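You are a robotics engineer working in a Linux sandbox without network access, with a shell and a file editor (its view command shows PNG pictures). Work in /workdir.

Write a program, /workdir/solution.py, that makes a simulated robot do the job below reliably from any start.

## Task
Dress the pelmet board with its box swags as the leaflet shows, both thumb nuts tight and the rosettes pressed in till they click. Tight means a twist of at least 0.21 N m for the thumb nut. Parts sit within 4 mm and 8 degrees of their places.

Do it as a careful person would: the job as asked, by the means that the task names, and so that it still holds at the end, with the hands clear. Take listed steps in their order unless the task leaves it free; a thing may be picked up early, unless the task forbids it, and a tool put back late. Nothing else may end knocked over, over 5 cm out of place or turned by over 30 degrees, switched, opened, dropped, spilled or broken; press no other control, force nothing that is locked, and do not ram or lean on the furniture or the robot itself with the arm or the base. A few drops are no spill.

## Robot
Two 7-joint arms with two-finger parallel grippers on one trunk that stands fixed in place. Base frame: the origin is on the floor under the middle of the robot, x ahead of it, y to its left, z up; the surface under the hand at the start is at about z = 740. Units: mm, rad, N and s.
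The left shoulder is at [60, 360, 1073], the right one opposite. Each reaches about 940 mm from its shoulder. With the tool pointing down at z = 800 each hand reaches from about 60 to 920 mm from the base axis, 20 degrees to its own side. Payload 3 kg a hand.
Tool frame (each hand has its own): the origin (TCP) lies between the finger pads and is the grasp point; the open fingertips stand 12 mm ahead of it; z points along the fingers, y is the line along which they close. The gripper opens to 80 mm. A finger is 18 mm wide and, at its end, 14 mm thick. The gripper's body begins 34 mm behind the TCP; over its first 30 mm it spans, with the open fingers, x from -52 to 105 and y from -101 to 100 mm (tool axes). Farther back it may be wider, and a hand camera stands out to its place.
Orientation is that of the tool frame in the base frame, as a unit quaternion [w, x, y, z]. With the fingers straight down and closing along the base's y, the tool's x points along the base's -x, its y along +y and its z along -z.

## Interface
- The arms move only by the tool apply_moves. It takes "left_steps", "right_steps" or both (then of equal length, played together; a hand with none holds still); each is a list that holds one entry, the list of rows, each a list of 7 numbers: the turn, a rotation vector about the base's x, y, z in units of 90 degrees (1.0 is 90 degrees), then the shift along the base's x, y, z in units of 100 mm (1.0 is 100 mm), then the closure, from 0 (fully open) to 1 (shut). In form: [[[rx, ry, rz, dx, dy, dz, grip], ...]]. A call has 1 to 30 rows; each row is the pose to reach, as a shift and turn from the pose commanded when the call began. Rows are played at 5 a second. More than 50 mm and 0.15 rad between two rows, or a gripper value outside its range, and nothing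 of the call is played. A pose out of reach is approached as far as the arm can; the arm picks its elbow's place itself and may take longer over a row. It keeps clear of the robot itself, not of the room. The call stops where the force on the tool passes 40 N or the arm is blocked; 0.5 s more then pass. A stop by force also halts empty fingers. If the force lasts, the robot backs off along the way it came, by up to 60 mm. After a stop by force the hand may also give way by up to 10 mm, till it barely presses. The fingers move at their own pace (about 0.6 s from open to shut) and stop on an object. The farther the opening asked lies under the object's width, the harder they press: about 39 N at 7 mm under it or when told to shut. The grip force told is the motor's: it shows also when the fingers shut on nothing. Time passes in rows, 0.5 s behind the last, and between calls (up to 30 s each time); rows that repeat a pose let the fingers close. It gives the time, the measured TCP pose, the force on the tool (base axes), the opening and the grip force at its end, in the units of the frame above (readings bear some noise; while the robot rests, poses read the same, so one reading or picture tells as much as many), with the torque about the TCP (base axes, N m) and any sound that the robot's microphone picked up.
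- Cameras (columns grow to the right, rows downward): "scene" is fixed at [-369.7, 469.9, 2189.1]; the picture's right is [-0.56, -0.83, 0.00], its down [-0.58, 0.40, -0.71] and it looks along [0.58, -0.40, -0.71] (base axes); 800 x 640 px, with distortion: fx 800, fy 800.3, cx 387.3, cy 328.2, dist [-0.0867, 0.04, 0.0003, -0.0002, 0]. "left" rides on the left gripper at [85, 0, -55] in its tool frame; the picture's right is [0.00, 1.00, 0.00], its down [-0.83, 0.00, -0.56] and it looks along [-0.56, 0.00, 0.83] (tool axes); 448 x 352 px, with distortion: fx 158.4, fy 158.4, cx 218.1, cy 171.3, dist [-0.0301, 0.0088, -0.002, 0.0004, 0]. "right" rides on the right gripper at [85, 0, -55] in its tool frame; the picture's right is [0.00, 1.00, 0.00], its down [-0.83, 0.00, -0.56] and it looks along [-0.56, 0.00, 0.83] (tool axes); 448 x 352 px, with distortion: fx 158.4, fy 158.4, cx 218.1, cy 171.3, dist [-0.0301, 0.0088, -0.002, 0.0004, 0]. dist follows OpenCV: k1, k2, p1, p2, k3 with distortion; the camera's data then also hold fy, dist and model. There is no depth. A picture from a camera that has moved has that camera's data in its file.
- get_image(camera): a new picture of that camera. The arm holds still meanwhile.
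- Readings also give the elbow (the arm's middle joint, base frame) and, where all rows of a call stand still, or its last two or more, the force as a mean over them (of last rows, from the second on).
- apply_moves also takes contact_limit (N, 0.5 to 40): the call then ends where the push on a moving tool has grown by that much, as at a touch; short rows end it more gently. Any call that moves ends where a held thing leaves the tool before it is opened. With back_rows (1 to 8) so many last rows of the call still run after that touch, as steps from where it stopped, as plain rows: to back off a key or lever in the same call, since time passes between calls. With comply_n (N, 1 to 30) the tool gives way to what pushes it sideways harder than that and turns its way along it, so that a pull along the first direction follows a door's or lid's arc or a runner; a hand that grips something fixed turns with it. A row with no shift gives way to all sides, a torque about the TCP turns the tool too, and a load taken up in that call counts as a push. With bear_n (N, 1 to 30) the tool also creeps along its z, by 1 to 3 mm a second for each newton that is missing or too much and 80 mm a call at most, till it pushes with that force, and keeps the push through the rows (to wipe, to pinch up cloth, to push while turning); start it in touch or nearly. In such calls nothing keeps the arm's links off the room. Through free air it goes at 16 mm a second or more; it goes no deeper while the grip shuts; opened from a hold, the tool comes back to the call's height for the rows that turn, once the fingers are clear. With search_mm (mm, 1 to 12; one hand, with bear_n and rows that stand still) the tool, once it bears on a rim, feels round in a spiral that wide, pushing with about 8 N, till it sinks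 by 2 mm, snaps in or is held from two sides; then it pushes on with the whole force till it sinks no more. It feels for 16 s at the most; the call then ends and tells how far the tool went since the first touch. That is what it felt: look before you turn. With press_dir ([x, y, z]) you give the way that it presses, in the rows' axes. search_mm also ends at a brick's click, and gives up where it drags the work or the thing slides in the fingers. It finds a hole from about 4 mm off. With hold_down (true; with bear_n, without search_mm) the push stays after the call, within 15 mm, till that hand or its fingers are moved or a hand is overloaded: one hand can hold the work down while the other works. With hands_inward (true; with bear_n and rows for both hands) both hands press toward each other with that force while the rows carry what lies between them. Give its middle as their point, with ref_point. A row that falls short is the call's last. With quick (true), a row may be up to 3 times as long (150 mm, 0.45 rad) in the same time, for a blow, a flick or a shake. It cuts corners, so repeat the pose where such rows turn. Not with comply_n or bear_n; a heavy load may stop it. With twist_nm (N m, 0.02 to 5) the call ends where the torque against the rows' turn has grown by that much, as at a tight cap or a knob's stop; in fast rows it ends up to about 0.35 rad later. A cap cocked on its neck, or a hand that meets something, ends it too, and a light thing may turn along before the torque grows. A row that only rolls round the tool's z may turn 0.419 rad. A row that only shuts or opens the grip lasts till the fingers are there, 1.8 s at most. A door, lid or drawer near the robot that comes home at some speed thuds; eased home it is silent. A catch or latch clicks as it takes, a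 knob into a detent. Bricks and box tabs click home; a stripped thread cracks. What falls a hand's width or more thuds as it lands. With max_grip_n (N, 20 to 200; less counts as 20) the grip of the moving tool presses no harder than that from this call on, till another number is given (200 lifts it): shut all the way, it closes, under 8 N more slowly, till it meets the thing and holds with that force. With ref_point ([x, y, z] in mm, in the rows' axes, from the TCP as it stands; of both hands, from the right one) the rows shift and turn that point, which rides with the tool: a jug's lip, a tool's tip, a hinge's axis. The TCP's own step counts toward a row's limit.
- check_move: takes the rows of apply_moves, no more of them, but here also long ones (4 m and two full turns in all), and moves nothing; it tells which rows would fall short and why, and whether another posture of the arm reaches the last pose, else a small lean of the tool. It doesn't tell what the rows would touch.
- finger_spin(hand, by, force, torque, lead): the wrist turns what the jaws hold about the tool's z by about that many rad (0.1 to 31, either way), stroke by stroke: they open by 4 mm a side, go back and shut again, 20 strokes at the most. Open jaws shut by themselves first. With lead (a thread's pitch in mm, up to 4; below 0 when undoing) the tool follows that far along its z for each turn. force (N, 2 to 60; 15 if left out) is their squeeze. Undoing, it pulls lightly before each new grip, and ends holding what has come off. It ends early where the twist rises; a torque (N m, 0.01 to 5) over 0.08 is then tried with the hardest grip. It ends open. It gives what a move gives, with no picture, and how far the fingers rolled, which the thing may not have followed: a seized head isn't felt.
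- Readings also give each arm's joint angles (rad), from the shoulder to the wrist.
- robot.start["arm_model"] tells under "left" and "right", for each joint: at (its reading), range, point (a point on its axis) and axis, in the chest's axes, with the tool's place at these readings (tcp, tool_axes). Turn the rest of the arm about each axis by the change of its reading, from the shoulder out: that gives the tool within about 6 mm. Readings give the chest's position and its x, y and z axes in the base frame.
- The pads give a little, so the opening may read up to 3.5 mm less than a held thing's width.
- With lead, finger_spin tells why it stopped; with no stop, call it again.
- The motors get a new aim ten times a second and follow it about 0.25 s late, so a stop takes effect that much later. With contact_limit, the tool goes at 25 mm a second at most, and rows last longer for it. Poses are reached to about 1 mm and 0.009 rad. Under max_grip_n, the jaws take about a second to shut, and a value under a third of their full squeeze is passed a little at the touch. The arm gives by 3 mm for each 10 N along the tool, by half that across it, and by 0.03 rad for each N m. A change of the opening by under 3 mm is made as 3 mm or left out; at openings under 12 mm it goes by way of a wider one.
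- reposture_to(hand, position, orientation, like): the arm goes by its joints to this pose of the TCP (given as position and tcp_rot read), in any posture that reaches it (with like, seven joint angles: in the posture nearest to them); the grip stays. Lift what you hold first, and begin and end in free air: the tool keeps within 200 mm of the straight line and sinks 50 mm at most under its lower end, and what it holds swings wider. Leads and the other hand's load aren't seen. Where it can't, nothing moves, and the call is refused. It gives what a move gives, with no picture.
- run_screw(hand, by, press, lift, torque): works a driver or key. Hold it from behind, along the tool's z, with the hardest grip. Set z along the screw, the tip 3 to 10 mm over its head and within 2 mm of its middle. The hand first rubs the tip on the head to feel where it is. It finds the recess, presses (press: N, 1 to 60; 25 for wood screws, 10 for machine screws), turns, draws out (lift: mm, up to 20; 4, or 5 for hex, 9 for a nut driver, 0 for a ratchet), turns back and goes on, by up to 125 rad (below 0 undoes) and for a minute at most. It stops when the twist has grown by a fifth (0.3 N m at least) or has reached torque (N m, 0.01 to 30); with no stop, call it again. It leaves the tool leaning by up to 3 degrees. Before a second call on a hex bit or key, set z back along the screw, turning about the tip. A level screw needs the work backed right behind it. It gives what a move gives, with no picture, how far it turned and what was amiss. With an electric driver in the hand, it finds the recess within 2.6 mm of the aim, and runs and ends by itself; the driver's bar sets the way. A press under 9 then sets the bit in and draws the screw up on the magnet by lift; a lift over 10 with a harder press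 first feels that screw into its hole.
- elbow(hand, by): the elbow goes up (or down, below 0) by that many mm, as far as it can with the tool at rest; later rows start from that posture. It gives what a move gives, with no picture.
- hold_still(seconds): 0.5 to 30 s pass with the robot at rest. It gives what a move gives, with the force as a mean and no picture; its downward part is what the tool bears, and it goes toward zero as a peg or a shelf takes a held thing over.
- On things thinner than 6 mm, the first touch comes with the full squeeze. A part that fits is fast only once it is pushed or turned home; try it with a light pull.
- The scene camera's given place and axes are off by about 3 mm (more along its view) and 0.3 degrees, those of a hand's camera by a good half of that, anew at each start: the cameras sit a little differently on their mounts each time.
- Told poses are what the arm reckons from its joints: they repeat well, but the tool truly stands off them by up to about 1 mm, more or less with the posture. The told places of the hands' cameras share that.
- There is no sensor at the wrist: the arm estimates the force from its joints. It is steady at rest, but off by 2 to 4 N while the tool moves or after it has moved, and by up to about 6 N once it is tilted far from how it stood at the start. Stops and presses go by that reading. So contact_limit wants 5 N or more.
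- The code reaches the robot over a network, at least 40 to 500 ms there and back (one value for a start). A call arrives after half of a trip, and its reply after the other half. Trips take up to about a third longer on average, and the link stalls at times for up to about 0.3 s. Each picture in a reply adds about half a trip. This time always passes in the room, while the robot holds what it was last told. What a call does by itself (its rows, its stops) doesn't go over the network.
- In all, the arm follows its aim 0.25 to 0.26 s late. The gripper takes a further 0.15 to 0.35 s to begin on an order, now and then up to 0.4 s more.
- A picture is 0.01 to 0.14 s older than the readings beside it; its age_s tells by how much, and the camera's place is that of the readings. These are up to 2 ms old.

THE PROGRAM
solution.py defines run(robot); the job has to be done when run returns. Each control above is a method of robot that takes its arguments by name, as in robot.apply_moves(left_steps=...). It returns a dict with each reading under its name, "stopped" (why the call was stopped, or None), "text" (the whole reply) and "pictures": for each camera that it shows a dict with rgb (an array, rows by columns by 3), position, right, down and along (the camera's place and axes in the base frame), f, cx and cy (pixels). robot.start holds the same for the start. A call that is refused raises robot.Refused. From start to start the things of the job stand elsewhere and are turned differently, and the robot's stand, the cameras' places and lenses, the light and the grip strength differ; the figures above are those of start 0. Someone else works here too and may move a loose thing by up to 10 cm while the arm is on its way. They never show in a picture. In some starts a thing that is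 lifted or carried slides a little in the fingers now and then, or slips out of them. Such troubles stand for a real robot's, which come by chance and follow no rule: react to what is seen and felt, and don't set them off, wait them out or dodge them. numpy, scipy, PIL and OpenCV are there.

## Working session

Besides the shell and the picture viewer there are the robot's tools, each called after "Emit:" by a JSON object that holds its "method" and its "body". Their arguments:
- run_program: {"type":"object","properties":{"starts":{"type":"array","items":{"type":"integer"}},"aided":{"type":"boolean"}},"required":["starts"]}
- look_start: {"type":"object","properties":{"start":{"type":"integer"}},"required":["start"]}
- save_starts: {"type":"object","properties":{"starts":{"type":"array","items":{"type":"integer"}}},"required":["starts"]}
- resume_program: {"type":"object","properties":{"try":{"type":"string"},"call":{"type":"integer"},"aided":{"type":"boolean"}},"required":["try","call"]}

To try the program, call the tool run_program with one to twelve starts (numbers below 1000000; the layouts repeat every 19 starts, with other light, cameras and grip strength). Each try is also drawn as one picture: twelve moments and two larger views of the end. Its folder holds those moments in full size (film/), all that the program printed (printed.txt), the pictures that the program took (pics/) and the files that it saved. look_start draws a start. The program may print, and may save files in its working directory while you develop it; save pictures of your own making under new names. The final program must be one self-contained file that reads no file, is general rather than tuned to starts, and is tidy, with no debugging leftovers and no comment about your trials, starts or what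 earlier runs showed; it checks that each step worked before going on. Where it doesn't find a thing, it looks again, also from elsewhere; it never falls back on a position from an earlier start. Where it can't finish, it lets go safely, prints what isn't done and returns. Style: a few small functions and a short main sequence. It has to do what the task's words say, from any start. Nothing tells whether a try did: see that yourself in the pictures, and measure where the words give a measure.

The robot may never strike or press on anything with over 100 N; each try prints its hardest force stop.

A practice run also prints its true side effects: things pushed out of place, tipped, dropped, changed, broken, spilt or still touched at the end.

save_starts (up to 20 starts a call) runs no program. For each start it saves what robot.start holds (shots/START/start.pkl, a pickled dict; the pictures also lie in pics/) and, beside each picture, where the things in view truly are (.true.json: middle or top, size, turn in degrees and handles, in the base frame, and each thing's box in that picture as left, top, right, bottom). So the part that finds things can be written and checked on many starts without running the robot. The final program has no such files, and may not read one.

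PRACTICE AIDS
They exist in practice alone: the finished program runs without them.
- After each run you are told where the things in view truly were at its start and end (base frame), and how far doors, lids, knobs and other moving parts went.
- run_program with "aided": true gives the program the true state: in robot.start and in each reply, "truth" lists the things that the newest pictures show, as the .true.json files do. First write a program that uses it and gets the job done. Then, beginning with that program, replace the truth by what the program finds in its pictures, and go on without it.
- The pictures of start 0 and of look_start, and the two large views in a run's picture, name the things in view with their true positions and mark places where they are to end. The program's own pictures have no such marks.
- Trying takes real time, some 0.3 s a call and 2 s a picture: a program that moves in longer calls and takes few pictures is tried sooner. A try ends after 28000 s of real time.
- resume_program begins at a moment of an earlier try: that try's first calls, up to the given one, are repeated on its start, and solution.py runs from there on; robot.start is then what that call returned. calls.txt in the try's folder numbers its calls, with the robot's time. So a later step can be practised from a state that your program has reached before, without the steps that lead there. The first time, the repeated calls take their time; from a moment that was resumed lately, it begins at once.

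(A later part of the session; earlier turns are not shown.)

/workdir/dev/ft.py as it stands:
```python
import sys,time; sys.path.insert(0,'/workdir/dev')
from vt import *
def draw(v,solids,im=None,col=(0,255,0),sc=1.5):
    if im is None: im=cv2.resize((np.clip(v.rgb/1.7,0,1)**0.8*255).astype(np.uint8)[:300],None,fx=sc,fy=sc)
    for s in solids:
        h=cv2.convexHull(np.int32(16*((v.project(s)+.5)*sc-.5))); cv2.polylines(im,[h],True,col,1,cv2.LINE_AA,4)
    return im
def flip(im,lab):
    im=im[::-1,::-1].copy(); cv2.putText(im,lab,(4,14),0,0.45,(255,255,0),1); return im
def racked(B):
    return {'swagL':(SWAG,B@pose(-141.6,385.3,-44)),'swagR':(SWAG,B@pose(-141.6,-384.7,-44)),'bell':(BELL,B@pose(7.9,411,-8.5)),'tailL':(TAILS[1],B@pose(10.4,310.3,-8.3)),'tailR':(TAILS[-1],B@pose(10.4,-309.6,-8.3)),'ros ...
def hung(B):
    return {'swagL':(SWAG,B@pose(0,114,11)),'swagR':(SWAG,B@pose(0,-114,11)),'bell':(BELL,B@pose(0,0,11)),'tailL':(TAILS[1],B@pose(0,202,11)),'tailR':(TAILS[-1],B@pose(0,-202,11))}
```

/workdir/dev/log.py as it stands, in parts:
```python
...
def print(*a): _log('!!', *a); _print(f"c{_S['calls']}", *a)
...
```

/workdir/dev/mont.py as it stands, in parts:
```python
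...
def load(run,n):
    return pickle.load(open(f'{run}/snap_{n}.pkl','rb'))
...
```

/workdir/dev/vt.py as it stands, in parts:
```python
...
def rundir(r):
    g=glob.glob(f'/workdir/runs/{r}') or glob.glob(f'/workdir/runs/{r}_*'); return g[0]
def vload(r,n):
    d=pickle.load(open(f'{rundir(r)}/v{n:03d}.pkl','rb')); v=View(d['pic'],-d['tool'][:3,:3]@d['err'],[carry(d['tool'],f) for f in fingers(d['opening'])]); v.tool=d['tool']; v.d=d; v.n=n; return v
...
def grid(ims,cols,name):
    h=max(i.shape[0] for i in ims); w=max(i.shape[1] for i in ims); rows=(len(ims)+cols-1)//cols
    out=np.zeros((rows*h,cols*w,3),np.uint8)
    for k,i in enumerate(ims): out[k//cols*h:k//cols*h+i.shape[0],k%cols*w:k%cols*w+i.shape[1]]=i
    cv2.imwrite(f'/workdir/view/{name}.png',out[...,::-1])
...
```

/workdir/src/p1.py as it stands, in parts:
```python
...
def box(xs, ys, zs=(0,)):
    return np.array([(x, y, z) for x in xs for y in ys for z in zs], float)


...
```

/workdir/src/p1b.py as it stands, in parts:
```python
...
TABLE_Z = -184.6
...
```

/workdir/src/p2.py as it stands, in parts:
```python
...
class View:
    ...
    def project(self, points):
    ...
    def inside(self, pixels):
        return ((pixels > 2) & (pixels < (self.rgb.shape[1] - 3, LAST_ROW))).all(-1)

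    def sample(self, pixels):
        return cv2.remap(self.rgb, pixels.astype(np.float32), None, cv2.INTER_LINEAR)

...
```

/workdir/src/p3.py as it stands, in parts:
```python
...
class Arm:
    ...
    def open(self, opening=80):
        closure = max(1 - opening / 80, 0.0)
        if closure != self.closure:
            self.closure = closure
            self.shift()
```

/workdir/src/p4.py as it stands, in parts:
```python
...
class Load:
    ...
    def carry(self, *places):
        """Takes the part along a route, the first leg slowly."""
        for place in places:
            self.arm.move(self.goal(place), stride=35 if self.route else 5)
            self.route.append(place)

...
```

Emit:
{"method": "run_program", "body": {"starts": [0,1,2,3,5,6], "aided": true}}

```text
start 0: the program ran to its end; ended at 748 s after 367 calls; force stops 0; side effects: none; picture: runs/047_start0/film.png
truly, at the start (base frame, mm): sample swag middle [587.0, 235.0, 815.0], turned -90.0 degrees; sample swag middle [587.0, -535.0, 815.0], turned -90.0 degrees; pleated tail middle [733.0, 160.0, 832.0], turned -90.0 degrees; pleated tail middle [733.0, -460.0, 832.0], turned -90.0 degrees; fabric bell middle [732.0, 260.0, 858.0], turned -90.0 degrees; cover strip middle [647.0, -173.0, 756.0], turned -90.0 degrees; thumb nut middle [576.0, -149.0, 747.0], turned -62.0 degrees; gold rosette middle [760.0, -554.0, 814.0], turned -90.0 degrees; thumb nut middle [548.0, -91.0, 747.0], turned -84.0 degrees; gold rosette middle [760.0, -626.0, 814.0], turned -90.0 degrees
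truly, at the end (base frame, mm): sample swag middle [727.0, -36.0, 870.0], turned -90.0 degrees; sample swag middle [727.0, -265.0, 870.0], turned -90.0 degrees; pleated tail middle [725.0, 51.0, 851.0], turned -90.0 degrees; pleated tail middle [650.0, -403.0, 773.0], turned -140.0 degrees; fabric bell middle [722.0, -149.0, 877.0], turned -91.0 degrees; cover strip middle [566.0, -172.0, 755.0], turned -90.0 degrees; thumb nut middle [540.0, -300.0, 750.0], turned -68.0 degrees; gold rosette middle [760.0, -554.0, 814.0], turned -90.0 degrees; thumb nut middle [539.0, -50.0, 749.0], turned -68.0 degrees; gold rosette middle [760.0, -626.0, 814.0], turned -90.0 degrees
c124 the held thing left the tool; 5 more tries
c248 the held thing left the tool; 5 more tries
c280 the tail lies out of reach; 4 more tries
c318 the left hand cannot reach; 3 more tries
c360 the fingers missed the tail; 2 more tries
GAVE UP 6 enough

start 1: the program ran to its end; ended at 647 s after 324 calls; force stops 0; side effects: none; picture: runs/047_start1/film.png
truly, at the start (base frame, mm): sample swag middle [587.0, 235.0, 815.0], turned -90.0 degrees; sample swag middle [587.0, -535.0, 815.0], turned -90.0 degrees; pleated tail middle [733.0, 160.0, 832.0], turned -90.0 degrees; pleated tail middle [733.0, -460.0, 832.0], turned -90.0 degrees; fabric bell middle [732.0, 260.0, 858.0], turned -90.0 degrees; cover strip middle [665.0, -131.0, 756.0], turned -95.0 degrees; thumb nut middle [560.0, -51.0, 747.0], turned -120.0 degrees; gold rosette middle [760.0, -554.0, 814.0], turned -90.0 degrees; thumb nut middle [583.0, -154.0, 747.0], turned -87.0 degrees; gold rosette middle [760.0, -626.0, 814.0], turned -90.0 degrees
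truly, at the end (base frame, mm): sample swag middle [727.0, -36.0, 870.0], turned -90.0 degrees; sample swag middle [727.0, -265.0, 870.0], turned -90.0 degrees; pleated tail middle [682.0, 27.0, 748.0], turned 174.0 degrees; pleated tail middle [733.0, -460.0, 832.0], turned -90.0 degrees; fabric bell middle [723.0, -151.0, 877.0], turned -90.0 degrees; cover strip middle [597.0, -131.0, 756.0], turned -91.0 degrees; thumb nut middle [543.0, -7.0, 747.0], turned -111.0 degrees; gold rosette middle [760.0, -554.0, 814.0], turned -90.0 degrees; thumb nut middle [542.0, -257.0, 747.0], turned -87.0 degrees; gold rosette middle [760.0, -626.0, 814.0], turned -90.0 degrees
c124 the held thing left the tool; 5 more tries
c233 the held thing left the tool; 5 more tries
c263 the tail lies out of reach; 4 more tries
c290 the tail lies out of reach; 3 more tries
c317 the tail lies out of reach; 2 more tries
GAVE UP 5 enough

start 2: the program ran to its end; ended at 763 s after 325 calls; force stops 0; side effects: none; picture: runs/047_start2/film.png
truly, at the start (base frame, mm): sample swag middle [587.0, 235.0, 815.0], turned -90.0 degrees; sample swag middle [587.0, -535.0, 815.0], turned -90.0 degrees; pleated tail middle [733.0, 160.0, 832.0], turned -90.0 degrees; pleated tail middle [733.0, -460.0, 832.0], turned -90.0 degrees; fabric bell middle [732.0, 260.0, 858.0], turned -90.0 degrees; cover strip middle [650.0, -170.0, 756.0], turned -90.0 degrees; thumb nut middle [586.0, -142.0, 747.0], turned -96.0 degrees; gold rosette middle [761.0, -554.0, 814.0], turned -90.0 degrees; thumb nut middle [573.0, -209.0, 747.0], turned -102.0 degrees; gold rosette middle [761.0, -626.0, 814.0], turned -90.0 degrees
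truly, at the end (base frame, mm): sample swag middle [727.0, -36.0, 870.0], turned -90.0 degrees; sample swag middle [727.0, -264.0, 870.0], turned -90.0 degrees; pleated tail middle [653.0, 149.0, 765.0], turned -31.0 degrees; pleated tail middle [733.0, -460.0, 832.0], turned -90.0 degrees; fabric bell middle [723.0, -150.0, 877.0], turned -90.0 degrees; cover strip middle [599.0, -170.0, 756.0], turned -90.0 degrees; thumb nut middle [543.0, -45.0, 747.0], turned -96.0 degrees; gold rosette middle [761.0, -554.0, 814.0], turned -90.0 degrees; thumb nut middle [545.0, -295.0, 747.0], turned -114.0 degrees; gold rosette middle [761.0, -626.0, 814.0], turned -90.0 degrees
c127 the held thing left the tool; 5 more tries
c230 the held thing left the tool; 5 more tries
c259 the tail lies out of reach; 4 more tries
c293 the tail is not where it was; 3 more tries
c318 the tail lies out of reach; 2 more tries
GAVE UP 5 enough

start 3: the program ran to its end; ended at 652 s after 293 calls; force stops 0; side effects: none; picture: runs/047_start3/film.png
truly, at the start (base frame, mm): sample swag middle [587.0, 235.0, 815.0], turned -90.0 degrees; sample swag middle [587.0, -535.0, 815.0], turned -90.0 degrees; pleated tail middle [733.0, 160.0, 832.0], turned -90.0 degrees; pleated tail middle [733.0, -460.0, 832.0], turned -90.0 degrees; fabric bell middle [732.0, 260.0, 858.0], turned -90.0 degrees; cover strip middle [657.0, -127.0, 756.0], turned -90.0 degrees; thumb nut middle [576.0, -159.0, 747.0], turned -100.0 degrees; gold rosette middle [760.0, -554.0, 814.0], turned -90.0 degrees; thumb nut middle [569.0, -102.0, 747.0], turned -119.0 degrees; gold rosette middle [760.0, -626.0, 814.0], turned -90.0 degrees
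truly, at the end (base frame, mm): sample swag middle [727.0, -35.0, 870.0], turned -90.0 degrees; sample swag middle [726.0, -265.0, 870.0], turned -91.0 degrees; pleated tail middle [733.0, 160.0, 832.0], turned -90.0 degrees; pleated tail middle [733.0, -460.0, 832.0], turned -90.0 degrees; fabric bell middle [637.0, 128.0, 774.0], turned 38.0 degrees; cover strip middle [600.0, -126.0, 756.0], turned -90.0 degrees; thumb nut middle [542.0, -252.0, 747.0], turned -101.0 degrees; gold rosette middle [760.0, -554.0, 814.0], turned -90.0 degrees; thumb nut middle [543.0, -1.0, 747.0], turned -89.0 degrees; gold rosette middle [760.0, -626.0, 814.0], turned -90.0 degrees
c67 stopped in row 5 (left hand): the held thing left the tool; 5 more tries
c136 the held thing left the tool; 5 more tries
c184 the bell is not where it was; 4 more tries
c227 the bell is not where it was; 3 more tries
c275 the fingers missed the bell; 2 more tries
GAVE UP 4 enough

start 5: the program crashed; ended at 481 s after 232 calls; force stops 0; side effects: pm tail l is still touched; picture: runs/047_start5/film.png
truly, at the start (base frame, mm): sample swag middle [587.0, 235.0, 815.0], turned -90.0 degrees; sample swag middle [587.0, -535.0, 815.0], turned -90.0 degrees; pleated tail middle [733.0, 160.0, 832.0], turned -90.0 degrees; pleated tail middle [733.0, -460.0, 832.0], turned -90.0 degrees; fabric bell middle [732.0, 260.0, 858.0], turned -90.0 degrees; cover strip middle [641.0, -157.0, 756.0], turned -87.0 degrees; thumb nut middle [552.0, -100.0, 747.0], turned -100.0 degrees; gold rosette middle [760.0, -554.0, 814.0], turned -90.0 degrees; thumb nut middle [552.0, -173.0, 747.0], turned -115.0 degrees; gold rosette middle [760.0, -626.0, 814.0], turned -90.0 degrees
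truly, at the end (base frame, mm): sample swag middle [727.0, -36.0, 870.0], turned -90.0 degrees; sample swag middle [727.0, -265.0, 870.0], turned -90.0 degrees; pleated tail middle [656.0, 58.0, 862.0], turned -115.0 degrees; pleated tail middle [733.0, -460.0, 832.0], turned -90.0 degrees; fabric bell middle [723.0, -151.0, 877.0], turned -90.0 degrees; cover strip middle [599.0, -157.0, 756.0], turned -90.0 degrees; thumb nut middle [542.0, -32.0, 747.0], turned -101.0 degrees; gold rosette middle [760.0, -554.0, 814.0], turned -90.0 degrees; thumb nut middle [541.0, -282.0, 747.0], turned -112.0 degrees; gold rosette middle [760.0, -626.0, 814.0], turned -90.0 degrees
c117 the held thing left the tool; 5 more tries
Traceback (most recent call last):
  File "solution.py", line 1404, in run
    def run(robot): _run(robot, range(7), ('bell', 'tail'))
                    ~~~~^^^^^^^^^^^^^^^^^^^^^^^^^^^^^^^^^^^
  File "solution.py", line 1393, in _run
    try: attempt(step, bench, *a)
         ~~~~~~~^^^^^^^^^^^^^^^^^
  File "solution.py", line 1333, in attempt
    r = _attempt(step, bench, *a)
  File "solution.py", line 1232, in attempt
    return step(bench, *arguments)
  File "solution.py", line 1035, in hang
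    load.carry(before)
    ~~~~~~~~~~^^^^^^^^
  File "solution.py", line 766, in carry
    self.arm.move(self.goal(place), stride=35 if self.route else 5)
    ~~~~~~~~~~~~~^^^^^^^^^^^^^^^^^^^^^^^^^^^^^^^^^^^^^^^^^^^^^^^^^^
  File "solution.py", line 1380, in _drop_move
    self.call('apply_moves', **{self.name + '_steps': [path]})
    ~~~~~~~~~^^^^^^^^^^^^^^^^^^^^^^^^^^^^^^^^^^^^^^^^^^^^^^^^^
  File "solution.py", line 1290, in call
    r = _call(self, control, **a); _S['calls'] += 1
  File "solution.py", line 468, in call
    self.read(getattr(self.robot, control)(**arguments))
              ~~~~~~~~~~~~~~~~~~~~~~~~~~~~^^^^^^^^^^^^^
Refused: row 1 steps farther than a row can; nothing moved

start 6: the program ran to its end; ended at 726 s after 321 calls; force stops 0; side effects: none; picture: runs/047_start6/film.png
truly, at the start (base frame, mm): sample swag middle [587.0, 235.0, 815.0], turned -90.0 degrees; sample swag middle [587.0, -535.0, 815.0], turned -90.0 degrees; pleated tail middle [733.0, 160.0, 832.0], turned -90.0 degrees; pleated tail middle [733.0, -460.0, 832.0], turned -90.0 degrees; fabric bell middle [732.0, 260.0, 858.0], turned -90.0 degrees; cover strip middle [679.0, -151.0, 756.0], turned -88.0 degrees; thumb nut middle [558.0, -123.0, 747.0], turned -122.0 degrees; gold rosette middle [760.0, -554.0, 814.0], turned -90.0 degrees; thumb nut middle [561.0, -233.0, 747.0], turned -81.0 degrees; gold rosette middle [760.0, -626.0, 814.0], turned -90.0 degrees
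truly, at the end (base frame, mm): sample swag middle [727.0, -36.0, 870.0], turned -90.0 degrees; sample swag middle [727.0, -265.0, 870.0], turned -90.0 degrees; pleated tail middle [733.0, 160.0, 832.0], turned -90.0 degrees; pleated tail middle [733.0, -460.0, 832.0], turned -90.0 degrees; fabric bell middle [627.0, 413.0, 771.0], turned 178.0 degrees; cover strip middle [598.0, -151.0, 756.0], turned -90.0 degrees; thumb nut middle [542.0, -27.0, 747.0], turned -122.0 degrees; gold rosette middle [760.0, -554.0, 814.0], turned -90.0 degrees; thumb nut middle [542.0, -276.0, 747.0], turned -81.0 degrees; gold rosette middle [760.0, -626.0, 814.0], turned -90.0 degrees
c119 the held thing left the tool; 5 more tries
c179 the bell is not where it was; 4 more tries
c235 the left hand cannot reach; 3 more tries
c292 the left hand cannot reach; 2 more tries
GAVE UP 4 enough
```

```bash
cd /workdir; cat > dev/rl.sh <<'E'
#!/bin/sh
# recovery lines of a run
for d in /workdir/runs/$1*; do echo "--- $(basename $d)"; grep -E "DROP|match|PLAN|!!|row [0-9]" $d/log.txt | grep -v "sink/" | sed -E 's/match v\[[0-9, ]*, ([0-9]+)\]/m v\1/; s/ +/ /g; s/\.0([],])/\1/g; s/\[ /[/g; s/\. / /g' | cut -c1-${2:-170}; done
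E
chmod +x dev/rl.sh; dev/rl.sh 047 | head -150
```

```text
--- 047_start0
 DROP bell near [-70 -0 20.] call 123
!! the held thing left the tool; 5 more tries
 c158 m v35 q 0.83 centre [-53 -26 -171.] up [-0.9 -0 0.43] TRUE [-55 -23 -171.] tilt 62 vs 64 2s
 c168 m v38 q 0.83 centre [-53 -25 -171.] up [-0.9 -0 0.44] TRUE [-55 -23 -171.] tilt 62 vs 64 4s
 PLAN [('l', [-32, 0, -75], [1, 0, -0.3], 52), ('r', [-9, 0, 6], [0.4, 0, -0.9], 58)] down [0.18 -0.07 -0.98] out [-94 1 35.] 2s
 c173 m v39 q 0.87 centre [-54 -23 -171.] up [-0.9 0.01 0.44] TRUE [-55 -23 -171.] tilt 62 vs 64 moved [-0.3 2.1 -1.3 -0.9 0.1 0.8] 3s
 c185 m v42 q 0.55 centre [-122 163 245.] up [-0.75 0.35 0.56] TRUE [-122 164 243.] tilt 53 vs 56 moved [2 -1.3 -0.1 0.8 3.1 -0.3] 2s
 c199 t385 r bear/apply_ [-8.99 -0.24 16.25 39.79 1.29 -173.97] F [1.3, -0.8, 3.3] o 57.3 row 9 (right hand): it sank and bears again, or is held from two sides 
 DROP tail near [-31 -310 19.] call 247
!! the held thing left the tool; 5 more tries
 c270 m v59 q 0.59 centre [-189 -143 -100.] up [0.11 -0.71 -0.7 ] TRUE [-88 -252 -151.] tilt 88 vs 134 3s
 c280 m v62 q 0.65 centre [-145 -269 -155.] up [0.99 0.06 0.14] TRUE [-88 -252 -151.] tilt 88 vs 82 5s
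!! the tail lies out of reach; 4 more tries
 c298 m v69 q 0.60 centre [-113 -259 -156.] up [0.99 0.05 0.1 ] TRUE [-88 -252 -151.] tilt 88 vs 84 3s
 c308 m v72 q 0.67 centre [-192 -152 -118.] up [-0.29 0.86 -0.42] TRUE [-88 -252 -151.] tilt 88 vs 115 5s
 PLAN [('l', [-29, 20, -36], [0, -0.9, 0.5], 8), ('r', [-14, 0, 5], [0, 0, -1], 50)] down [0.29 0.04 -0.96] out [-96 -1 34.] 2s
 c313 m v73 q 0.67 centre [-192 -165 -141.] up [-0.43 0.9 -0.08] TRUE [-88 -252 -151.] tilt 88 vs 94 moved [-1.8 0.3 -5 -19.3 -6.4 -7.1] 3s
!! the left hand cannot reach; 3 more tries
 c338 m v80 q 0.59 centre [-188 -143 -101.] up [0.08 -0.71 -0.7 ] TRUE [-88 -252 -151.] tilt 88 vs 134 3s
 c348 m v83 q 0.42 centre [-170 -202 -100.] up [-0.04 0.25 -0.97] TRUE [-88 -252 -151.] tilt 88 vs 165 5s
 PLAN [('r', [-29, -20, -137], [0, -0.3, 1], 8), ('l', [-29, 20, -36], [0, -1, -0.3], 8), ('r', [-14, 0, 5], [0, 0, -1], 50)] down [-0.04 0 -1 ] out [1 -0 30.] 2s
 c352 m v84 q 0.51 centre [-169 -204 -100.] up [-0 0.26 -0.96] TRUE [-88 -252 -151.] tilt 88 vs 165 moved [2.3 3.3 1 -0.4 1.2 4.5] 3s
!! the fingers missed the tail; 2 more tries
--- 047_start1
 DROP bell near [-70 137 19.] call 123
!! the held thing left the tool; 5 more tries
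 c157 m v35 q 0.81 centre [-70 162 -111.] up [-0.32 -0.01 0.95] TRUE [-70 163 -114.] tilt 18 vs 19 2s
 c167 m v38 q 0.83 centre [-69 162 -111.] up [-0.33 0.04 0.94] TRUE [-70 163 -114.] tilt 18 vs 20 4s
 PLAN [('r', [-29, 0, -6], [0.7, 0, -0.7], 58), ('l', [-32, 0, -104], [0.5, 0, 0.9], 60), ('r', [-13, 0, 5], [0, 0, -1], 48)] down [0.43 -0.02 -0.9 ] out [-9 0 28.] 2s
 c171 m v39 q 0.87 centre [-70 163 -112.] up [-0.36 0.05 0.93] TRUE [-70 163 -114.] tilt 18 vs 21 moved [0.8 -0.5 -1.5 0.5 1.3 -0.8] 3s
 c183 m v42 q 0.79 centre [-123 153 246.] up [-0.94 0.33 -0.08] TRUE [-122 155 244.] tilt 94 vs 94 moved [-3.7 -0.6 0.5 -1 -2.4 -1 ] 2s
 c197 m v45 q 0.59 centre [-122 156 248.] up [-0.92 0.33 0.23] TRUE [-122 155 247.] tilt 76 vs 77 moved [5 2.8 -3.3 -2 1.6 -0.2] 2s
 DROP tail near [-70 232 19.] call 232
!! the held thing left the tool; 5 more tries
 c253 m v57 q 0.63 centre [-53 174 -177.] up [-0.95 0.12 0.29] TRUE [-55 177 -177.] tilt 77 vs 73 2s
 c263 m v60 q 0.66 centre [-56 174 -176.] up [-0.96 0.03 0.26] TRUE [-55 177 -177.] tilt 77 vs 75 4s
!! the tail lies out of reach; 4 more tries
 c280 m v67 q 0.64 centre [-58 176 -176.] up [-0.97 -0.05 0.25] TRUE [-55 177 -177.] tilt 77 vs 75 2s
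 c290 m v70 q 0.66 centre [-56 175 -176.] up [-0.97 -0.07 0.25] TRUE [-55 177 -177.] tilt 77 vs 76 4s
!! the tail lies out of reach; 3 more tries
 c307 m v77 q 0.63 centre [-59 174 -175.] up [-0.96 -0.14 0.24] TRUE [-55 177 -177.] tilt 77 vs 76 2s
 c317 m v80 q 0.65 centre [-54 173 -178.] up [-0.95 0.11 0.29] TRUE [-55 177 -177.] tilt 77 vs 73 4s
!! the tail lies out of reach; 2 more tries
--- 047_start2
 DROP bell near [-42 0 37.] call 126
!! the held thing left the tool; 5 more tries
 c159 m v35 q 0.70 centre [-54 4 -119.] up [0.12 -0.14 0.98] TRUE [-52 2 -123.] tilt 10 vs 11 2s
 c167 m v38 q 0.69 centre [-53 2 -120.] up [0.11 -0.18 0.98] TRUE [-52 2 -123.] tilt 10 vs 12 5s
 PLAN [('r', [-29, 0, -6], [0.5, 0, -0.9], 58), ('l', [-32, 0, -104], [0.7, 0, 0.7], 60), ('r', [-13, 0, 5], [0, 0, -1], 48)] down [0.54 -0.29 -0.79] out [-11 6 26.] 2s
 c171 m v39 q 0.78 centre [-53 3 -121.] up [0.1 -0.15 0.98] TRUE [-52 2 -123.] tilt 10 vs 11 moved [0.4 -0.5 -1.8 1.3 0.4 -0.6] 4s
 c183 m v42 q 0.92 centre [-123 150 246.] up [-0.94 0.32 0.07] TRUE [-122 152 244.] tilt 82 vs 86 moved [1.4 -1 -1.6 -0.1 3.2 -1.2] 1s
 c197 m v45 q 0.84 centre [-122 153 249.] up [-0.84 0.39 0.36] TRUE [-122 154 247.] tilt 68 vs 69 moved [2.1 2.5 -0.5 -0.4 -0 3.7] 2s
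 DROP tail near [-32 311 17.] call 229
!! the held thing left the tool; 5 more tries
 c249 m v57 q 0.77 centre [-161 164 -109.] up [0.01 0.74 -0.67] TRUE [-84 299 -160.] tilt 90 vs 132 3s
 c259 m v60 q 0.75 centre [-169 -13 -109.] up [-0.48 -0.69 -0.54] TRUE [-84 299 -160.] tilt 90 vs 123 5s
!! the tail lies out of reach; 4 more tries
 c275 m v67 q 0.71 centre [-164 166 -109.] up [0.02 0.74 -0.68] TRUE [-84 299 -160.] tilt 90 vs 133 3s
 c285 m v70 q 0.44 centre [-164 165 -109.] up [-0 0.73 -0.69] TRUE [-84 299 -160.] tilt 90 vs 133 4s
 PLAN [('l', [-29, 20, -137], [0, -0.7, 0.7], 8), ('r', [-14, 0, 5], [0, 0, -1], 50)] down [0.02 0.03 -1 ] out [-0 -1 30.] 1s
 c290 m v71 q 0.11 centre [-159 163 -108.] up [0.09 0.73 -0.67] TRUE [-84 299 -160.] tilt 90 vs 132 moved [1.6 2.8 -1.6 -0.7 5 2.4] 5s
!! the tail is not where it was; 3 more tries
 c308 m v78 q 0.76 centre [-162 164 -109.] up [-0.01 0.74 -0.67] TRUE [-84 299 -160.] tilt 90 vs 132 3s
 c318 m v81 q 0.64 centre [-167 -9 -126.] up [-0.48 -0.83 -0.29] TRUE [-84 299 -160.] tilt 90 vs 107 4s
!! the tail lies out of reach; 2 more tries
--- 047_start3
 c67 t116 l move/apply_ [-147.62 409.35 -20.46 0.24 -0.39 -89.61] F [0.3, -1.1, -1.1] o 0.0 row 5 (left hand): the held thing left the tool 
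!! stopped in row 5 (left hand): the held thing left the tool; 5 more tries
 DROP bell near [-71 308 18.] call 135
!! the held thing left the tool; 5 more tries
 c168 m v37 q 0.19 centre [-104 272 -153.] up [0.82 -0.57 0.1 ] TRUE [-102 279 -152.] tilt 88 vs 84 3s
 c177 m v40 q 0.73 centre [-151 138 -116.] up [-0.28 -0.72 -0.64] TRUE [-102 279 -152.] tilt 88 vs 130 4s
 PLAN [('l', [-30, -20, -90], [0, 0.7, 0.7], 12), ('r', [-13, 0, 5], [0, 0, -1], 48)] down [0.28 -0.03 -0.96] out [-6 1 29.] 3s
 c181 m v41 q 0.77 centre [-151 133 -125.] up [-0.28 -0.71 -0.65] TRUE [-102 279 -152.] tilt 88 vs 131 moved [2.1 3.7 9.6 -1.3 -0.9 -0.7] 3s
!! the bell is not where it was; 4 more tries
 c211 m v51 q 0.35 centre [-100 275 -147.] up [0.7 0.71 0 ] TRUE [-102 279 -152.] tilt 88 vs 90 3s
 c220 m v54 q 0.73 centre [-150 142 -118.] up [-0.26 -0.73 -0.63] TRUE [-102 279 -152.] tilt 88 vs 129 4s
 PLAN [('l', [-30, -20, -90], [0, 0.7, 0.7], 12), ('r', [-13, 0, 5], [0, 0, -1], 48)] down [0.27 -0.05 -0.96] out [-5 1 29.] 1s
 c224 m v55 q 0.73 centre [-150 142 -125.] up [-0.26 -0.72 -0.64] TRUE [-102 279 -152.] tilt 88 vs 130 moved [0.9 6.3 4.4 -1 -1 -1.1] 3s
!! the bell is not where it was; 3 more tries
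 c254 m v65 q 0.36 centre [-150 190 -121.] up [-0.35 0.5 -0.79] TRUE [-102 279 -152.] tilt 88 vs 142 3s
 c263 m v68 q 0.73 centre [-157 41 -120.] up [-0.39 0.39 -0.83] TRUE [-102 279 -152.] tilt 88 vs 146 5s
 PLAN [('l', [-30, 20, -90], [0, -0.5, 0.9], 12), ('r', [-13, 0, 5], [0, 0, -1], 48)] down [0.38 -0.12 -0.92] out [-8 2 28.] 6s
 c267 m v69 q 0.66 centre [-157 42 -121.] up [-0.4 0.4 -0.82] TRUE [-102 279 -152.] tilt 88 vs 146 moved [1 1.7 0.7 -1.4 0.3 -1.8] 3s
!! the fingers missed the bell; 2 more tries
--- 047_start5
 DROP bell near [-70 273 17.] call 116
!! the held thing left the tool; 5 more tries
 c149 m v35 q 0.72 centre [-58 278 -126.] up [-0.09 -0 1 ] TRUE [-61 277 -128.] tilt 5 vs 5 2s
 c158 m v38 q 0.68 centre [-58 278 -129.] up [-0.09 0.01 1 ] TRUE [-61 277 -128.] tilt 5 vs 5 4s
 PLAN [('r', [-13, 0, -6], [0.7, 0, -0.7], 58), ('l', [-32, 0, -104], [0.5, 0, 0.9], 60), ('r', [-13, 0, 5], [0, 0, -1], 48)] down [0.64 0.01 -0.77] out [-13 -0 25.] 2s
 c163 m v39 q 0.81 centre [-60 277 -126.] up [-0.12 0.01 0.99] TRUE [-61 277 -128.] tilt 5 vs 7 moved [-0.5 -1.4 1.7 0.2 2 0.9] 3s
 c175 m v42 q 0.84 centre [-125 152 254.] up [-0.93 0.36 -0.11] TRUE [-125 155 253.] tilt 95 vs 96 moved [-3.3 0.1 0.6 0.5 -1.1 0.9] 2s
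 c189 m v45 q 0.55 centre [-123 155 249.] up [-0.92 0.32 0.25] TRUE [-123 156 248.] tilt 75 vs 76 moved [2.7 2.8 -1.5 -1.9 0.5 -1 ] 2s
--- 047_start6
 DROP bell near [-70 240 19.] call 118
!! the held thing left the tool; 5 more tries
 c151 m v35 q 0.59 centre [-67 257 -153.] up [0.19 0.98 0.06] TRUE [-71 258 -154.] tilt 92 vs 87 3s
 c160 m v38 q 0.57 centre [-67 258 -155.] up [0.17 0.99 0.03] TRUE [-71 258 -154.] tilt 92 vs 88 5s
 PLAN [('l', [-29, 20, -61], [0, -1, 0.3], 10), ('r', [-13, 0, 5], [0, 0, -1], 48)] down [0.31 0.1 -0.94] out [-6 -2 29.] 1s
 c164 m v39 q 0.49 centre [-65 258 -157.] up [0.1 1 0 ] TRUE [-71 258 -154.] tilt 92 vs 90 moved [0.1 -4.3 2.2 1.5 -0.1 -4.2] 4s
 c176 m v42 q 0.32 centre [-110 164 238.] up [0.41 0.68 0.61] TRUE [-111 173 240.] tilt 57 vs 52 moved [-2.3 3 1.8 -5 -3.7 2.7] 2s
!! the bell is not where it was; 4 more tries
 c185 t384 l move/apply_ [-109.15 539.84 -140.62 -0 -0.46 -0.17] F [-1.7, -1.7, 0.7] o 12.7 row 22 (left hand): touch 
 c215 m v52 q 0.29 centre [-111 560 -153.] up [0.34 -0.94 0.01] TRUE [-112 559 -154.] tilt 92 vs 90 3s
 c224 m v55 q 0.34 centre [-110 560 -156.] up [0.15 0.99 0.01] TRUE [-112 559 -154.] tilt 92 vs 89 5s
 PLAN [('l', [-31, 20, -104], [0, -0.9, 0.5], 14), ('r', [-13, 0, 5], [0, 0, -1], 48)] down [0.52 0.11 -0.85] out [-10 -2 27.] 1s
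 c228 m v56 q 0.51 centre [-110 560 -156.] up [0.07 1 0.03] TRUE [-112 559 -154.] tilt 92 vs 88 moved [0.6 -0.5 0.5 -0.9 0.5 -4.9] 3s
!! the left hand cannot reach; 3 more tries
 c272 m v66 q 0.31 centre [-111 560 -153.] up [0.46 0.89 0.06] TRUE [-112 561 -154.] tilt 92 vs 87 3s
 c281 m v69 q 0.35 centre [-109 562 -155.] up [0.21 0.98 0.03] TRUE [-112 561 -154.] tilt 92 vs 88 5s
 PLAN [('l', [-31, 20, -104], [0, -0.9, 0.5], 14), ('r', [-13, 0, 5], [0, 0, -1], 48)] down [0.54 0.14 -0.83] out [-11 -3 27.] 1s
 c285 m v70 q 0.51 centre [-109 561 -156.] up [0.06 1 0.01] TRUE [-112 561 -154.] tilt 92 vs 89 moved [0.4 -4.4 -0.4 1.1 1.5 -8.7] 3s
!! the left hand cannot reach; 2 more tries
```

```bash
cd /workdir; cat > dev/mv.py <<'E'
import sys; sys.path.insert(0,'/workdir/dev')
from ft import *
def mshow(r,last,which=None,sc=1.0):
    M=[m for m in pickle.load(open(rundir(r)+'/matches.pkl','rb')) if m[0][-1]==last][0]
    ns,name,body,lining,T,T0,cl=M; ims=[]
    for k in which or range(len(ns)):
        v=vload(r,ns[k]); im=(np.clip(v.rgb/1.7,0,1)**0.8*255).astype(np.uint8); c=cl[k]
        im[c==0]=im[c==0]//2+np.array((0,0,110),np.uint8); im[c>30]=(255,40,40)
        im=cv2.resize(im[:300],None,fx=sc,fy=sc)
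        ims.append(flip(draw(v,[carry(T,s) for s in body],im,sc=sc),f'{r} v{ns[k]}'))
    return ims
if __name__=='__main__':
    ims=[]
    for a in sys.argv[1:]:
        r,last,*w=a.split(':'); ims+=mshow(r,int(last),[int(x) for x in w[0].split(',')] if w else None)
    grid(ims,3,'a')
E
python3 dev/mv.py 047_start2:60:0,1,2,4,5,6 047_start3:40:1,2,4 047_start6:42
```

```text
(no output)
```

View /workdir/view/a.png

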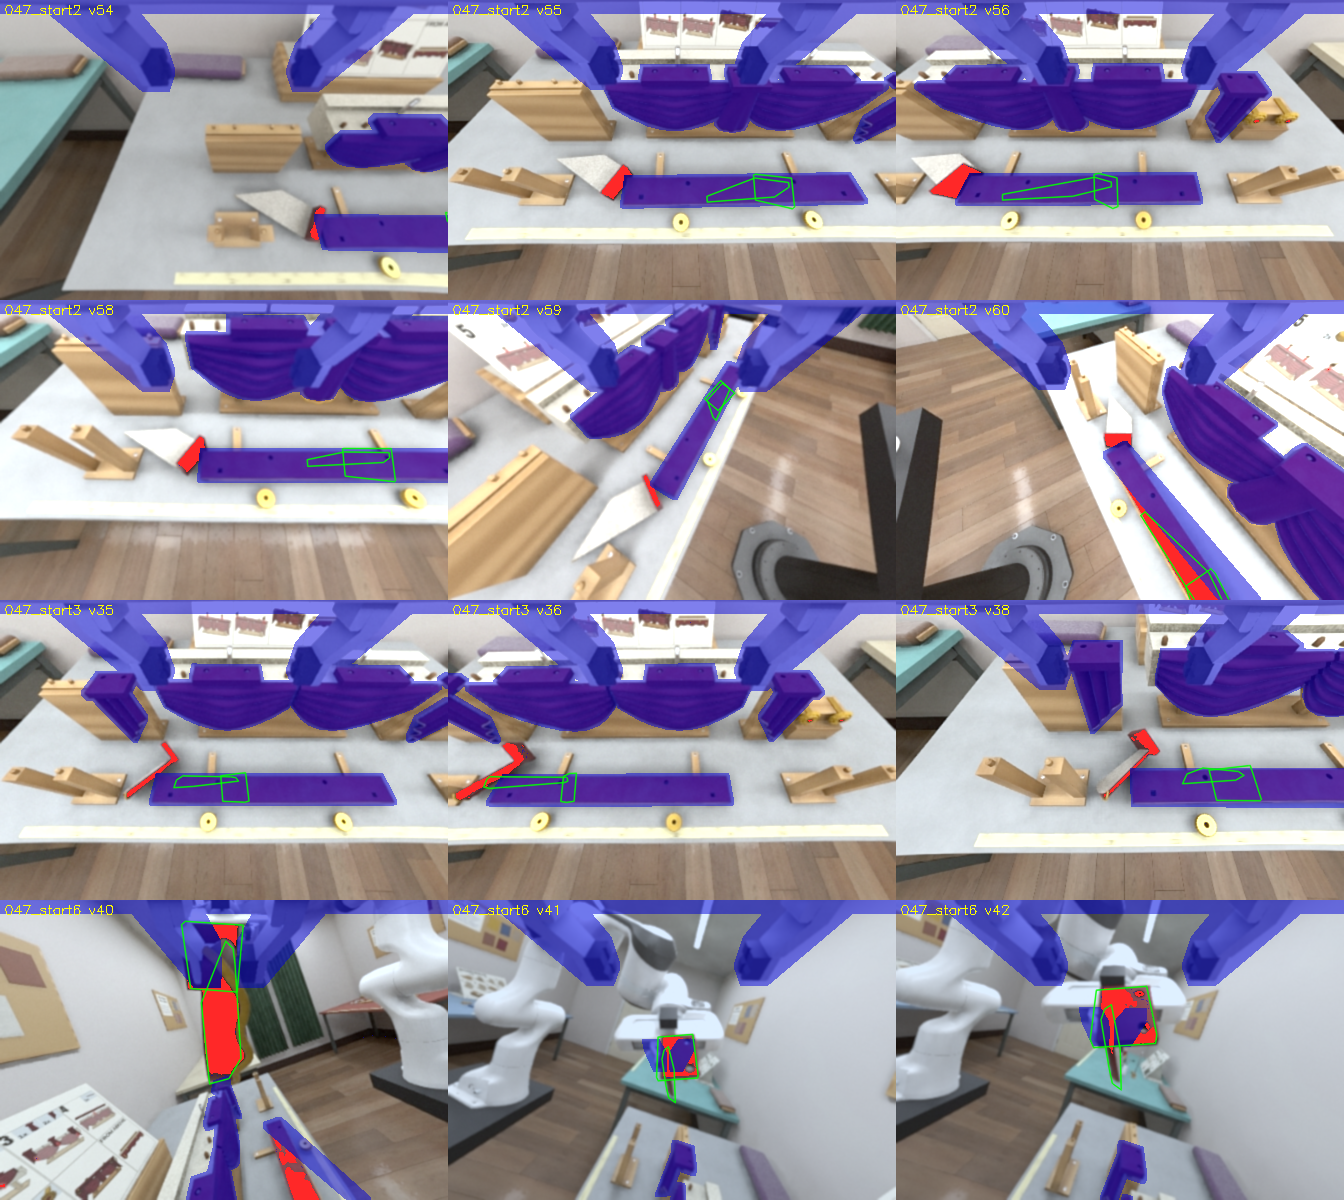

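```bash
cd /workdir; cat > dev/t4.py <<'E'
import sys; sys.path.insert(0,'/workdir/dev')
from ft import *
ims=[]
for r,n in (('047_start2',55),('047_start2',59),('047_start3',38),('047_start0',58),('047_start6',38),('047_start6',55)):
    v=vload(r,n); B=v.d['board']; y=(inv(B)@v.tool)[1,3]
    px=v.project(carry(B,box(range(-200,-20,10),np.arange(y-200,y+200,10),[TABLE_Z]))); px=px[v.inside(px)]
    t=np.median(v.sample(px[None])[0],0); print(r,n,t)
    rgb=cv2.GaussianBlur(v.rgb,(0,0),1.2)[:290]/t; c=(rgb[...,0]+rgb[...,1]-2*rgb[...,2])/2/rgb.mean(-1)
    im=(np.clip(v.rgb/1.7,0,1)**0.8*255).astype(np.uint8)[:290]
    col=cv2.applyColorMap(np.uint8(np.clip(c/0.2+0.25,0,1)*255),cv2.COLORMAP_JET)[...,::-1]
    ims+=[flip(im,r),flip(col,'')]
grid(ims,4,'a')
E
python3 dev/t4.py; python3 -c "
import cv2; a=cv2.imread('/workdir/view/a.png'); cv2.imwrite('/workdir/view/a.png',cv2.resize(a,None,fx=.8,fy=.8,interpolation=cv2.INTER_AREA))"
```

```text
047_start2 55 [1.15 1.17 1.14]
047_start2 59 [1.37 1.37 1.36]
047_start3 38 [1.15 1.14 1.09]
047_start0 58 [1.17 1.18 1.19]
047_start6 38 [1.34 1.33 1.31]
047_start6 55 [1.37 1.39 1.41]
```

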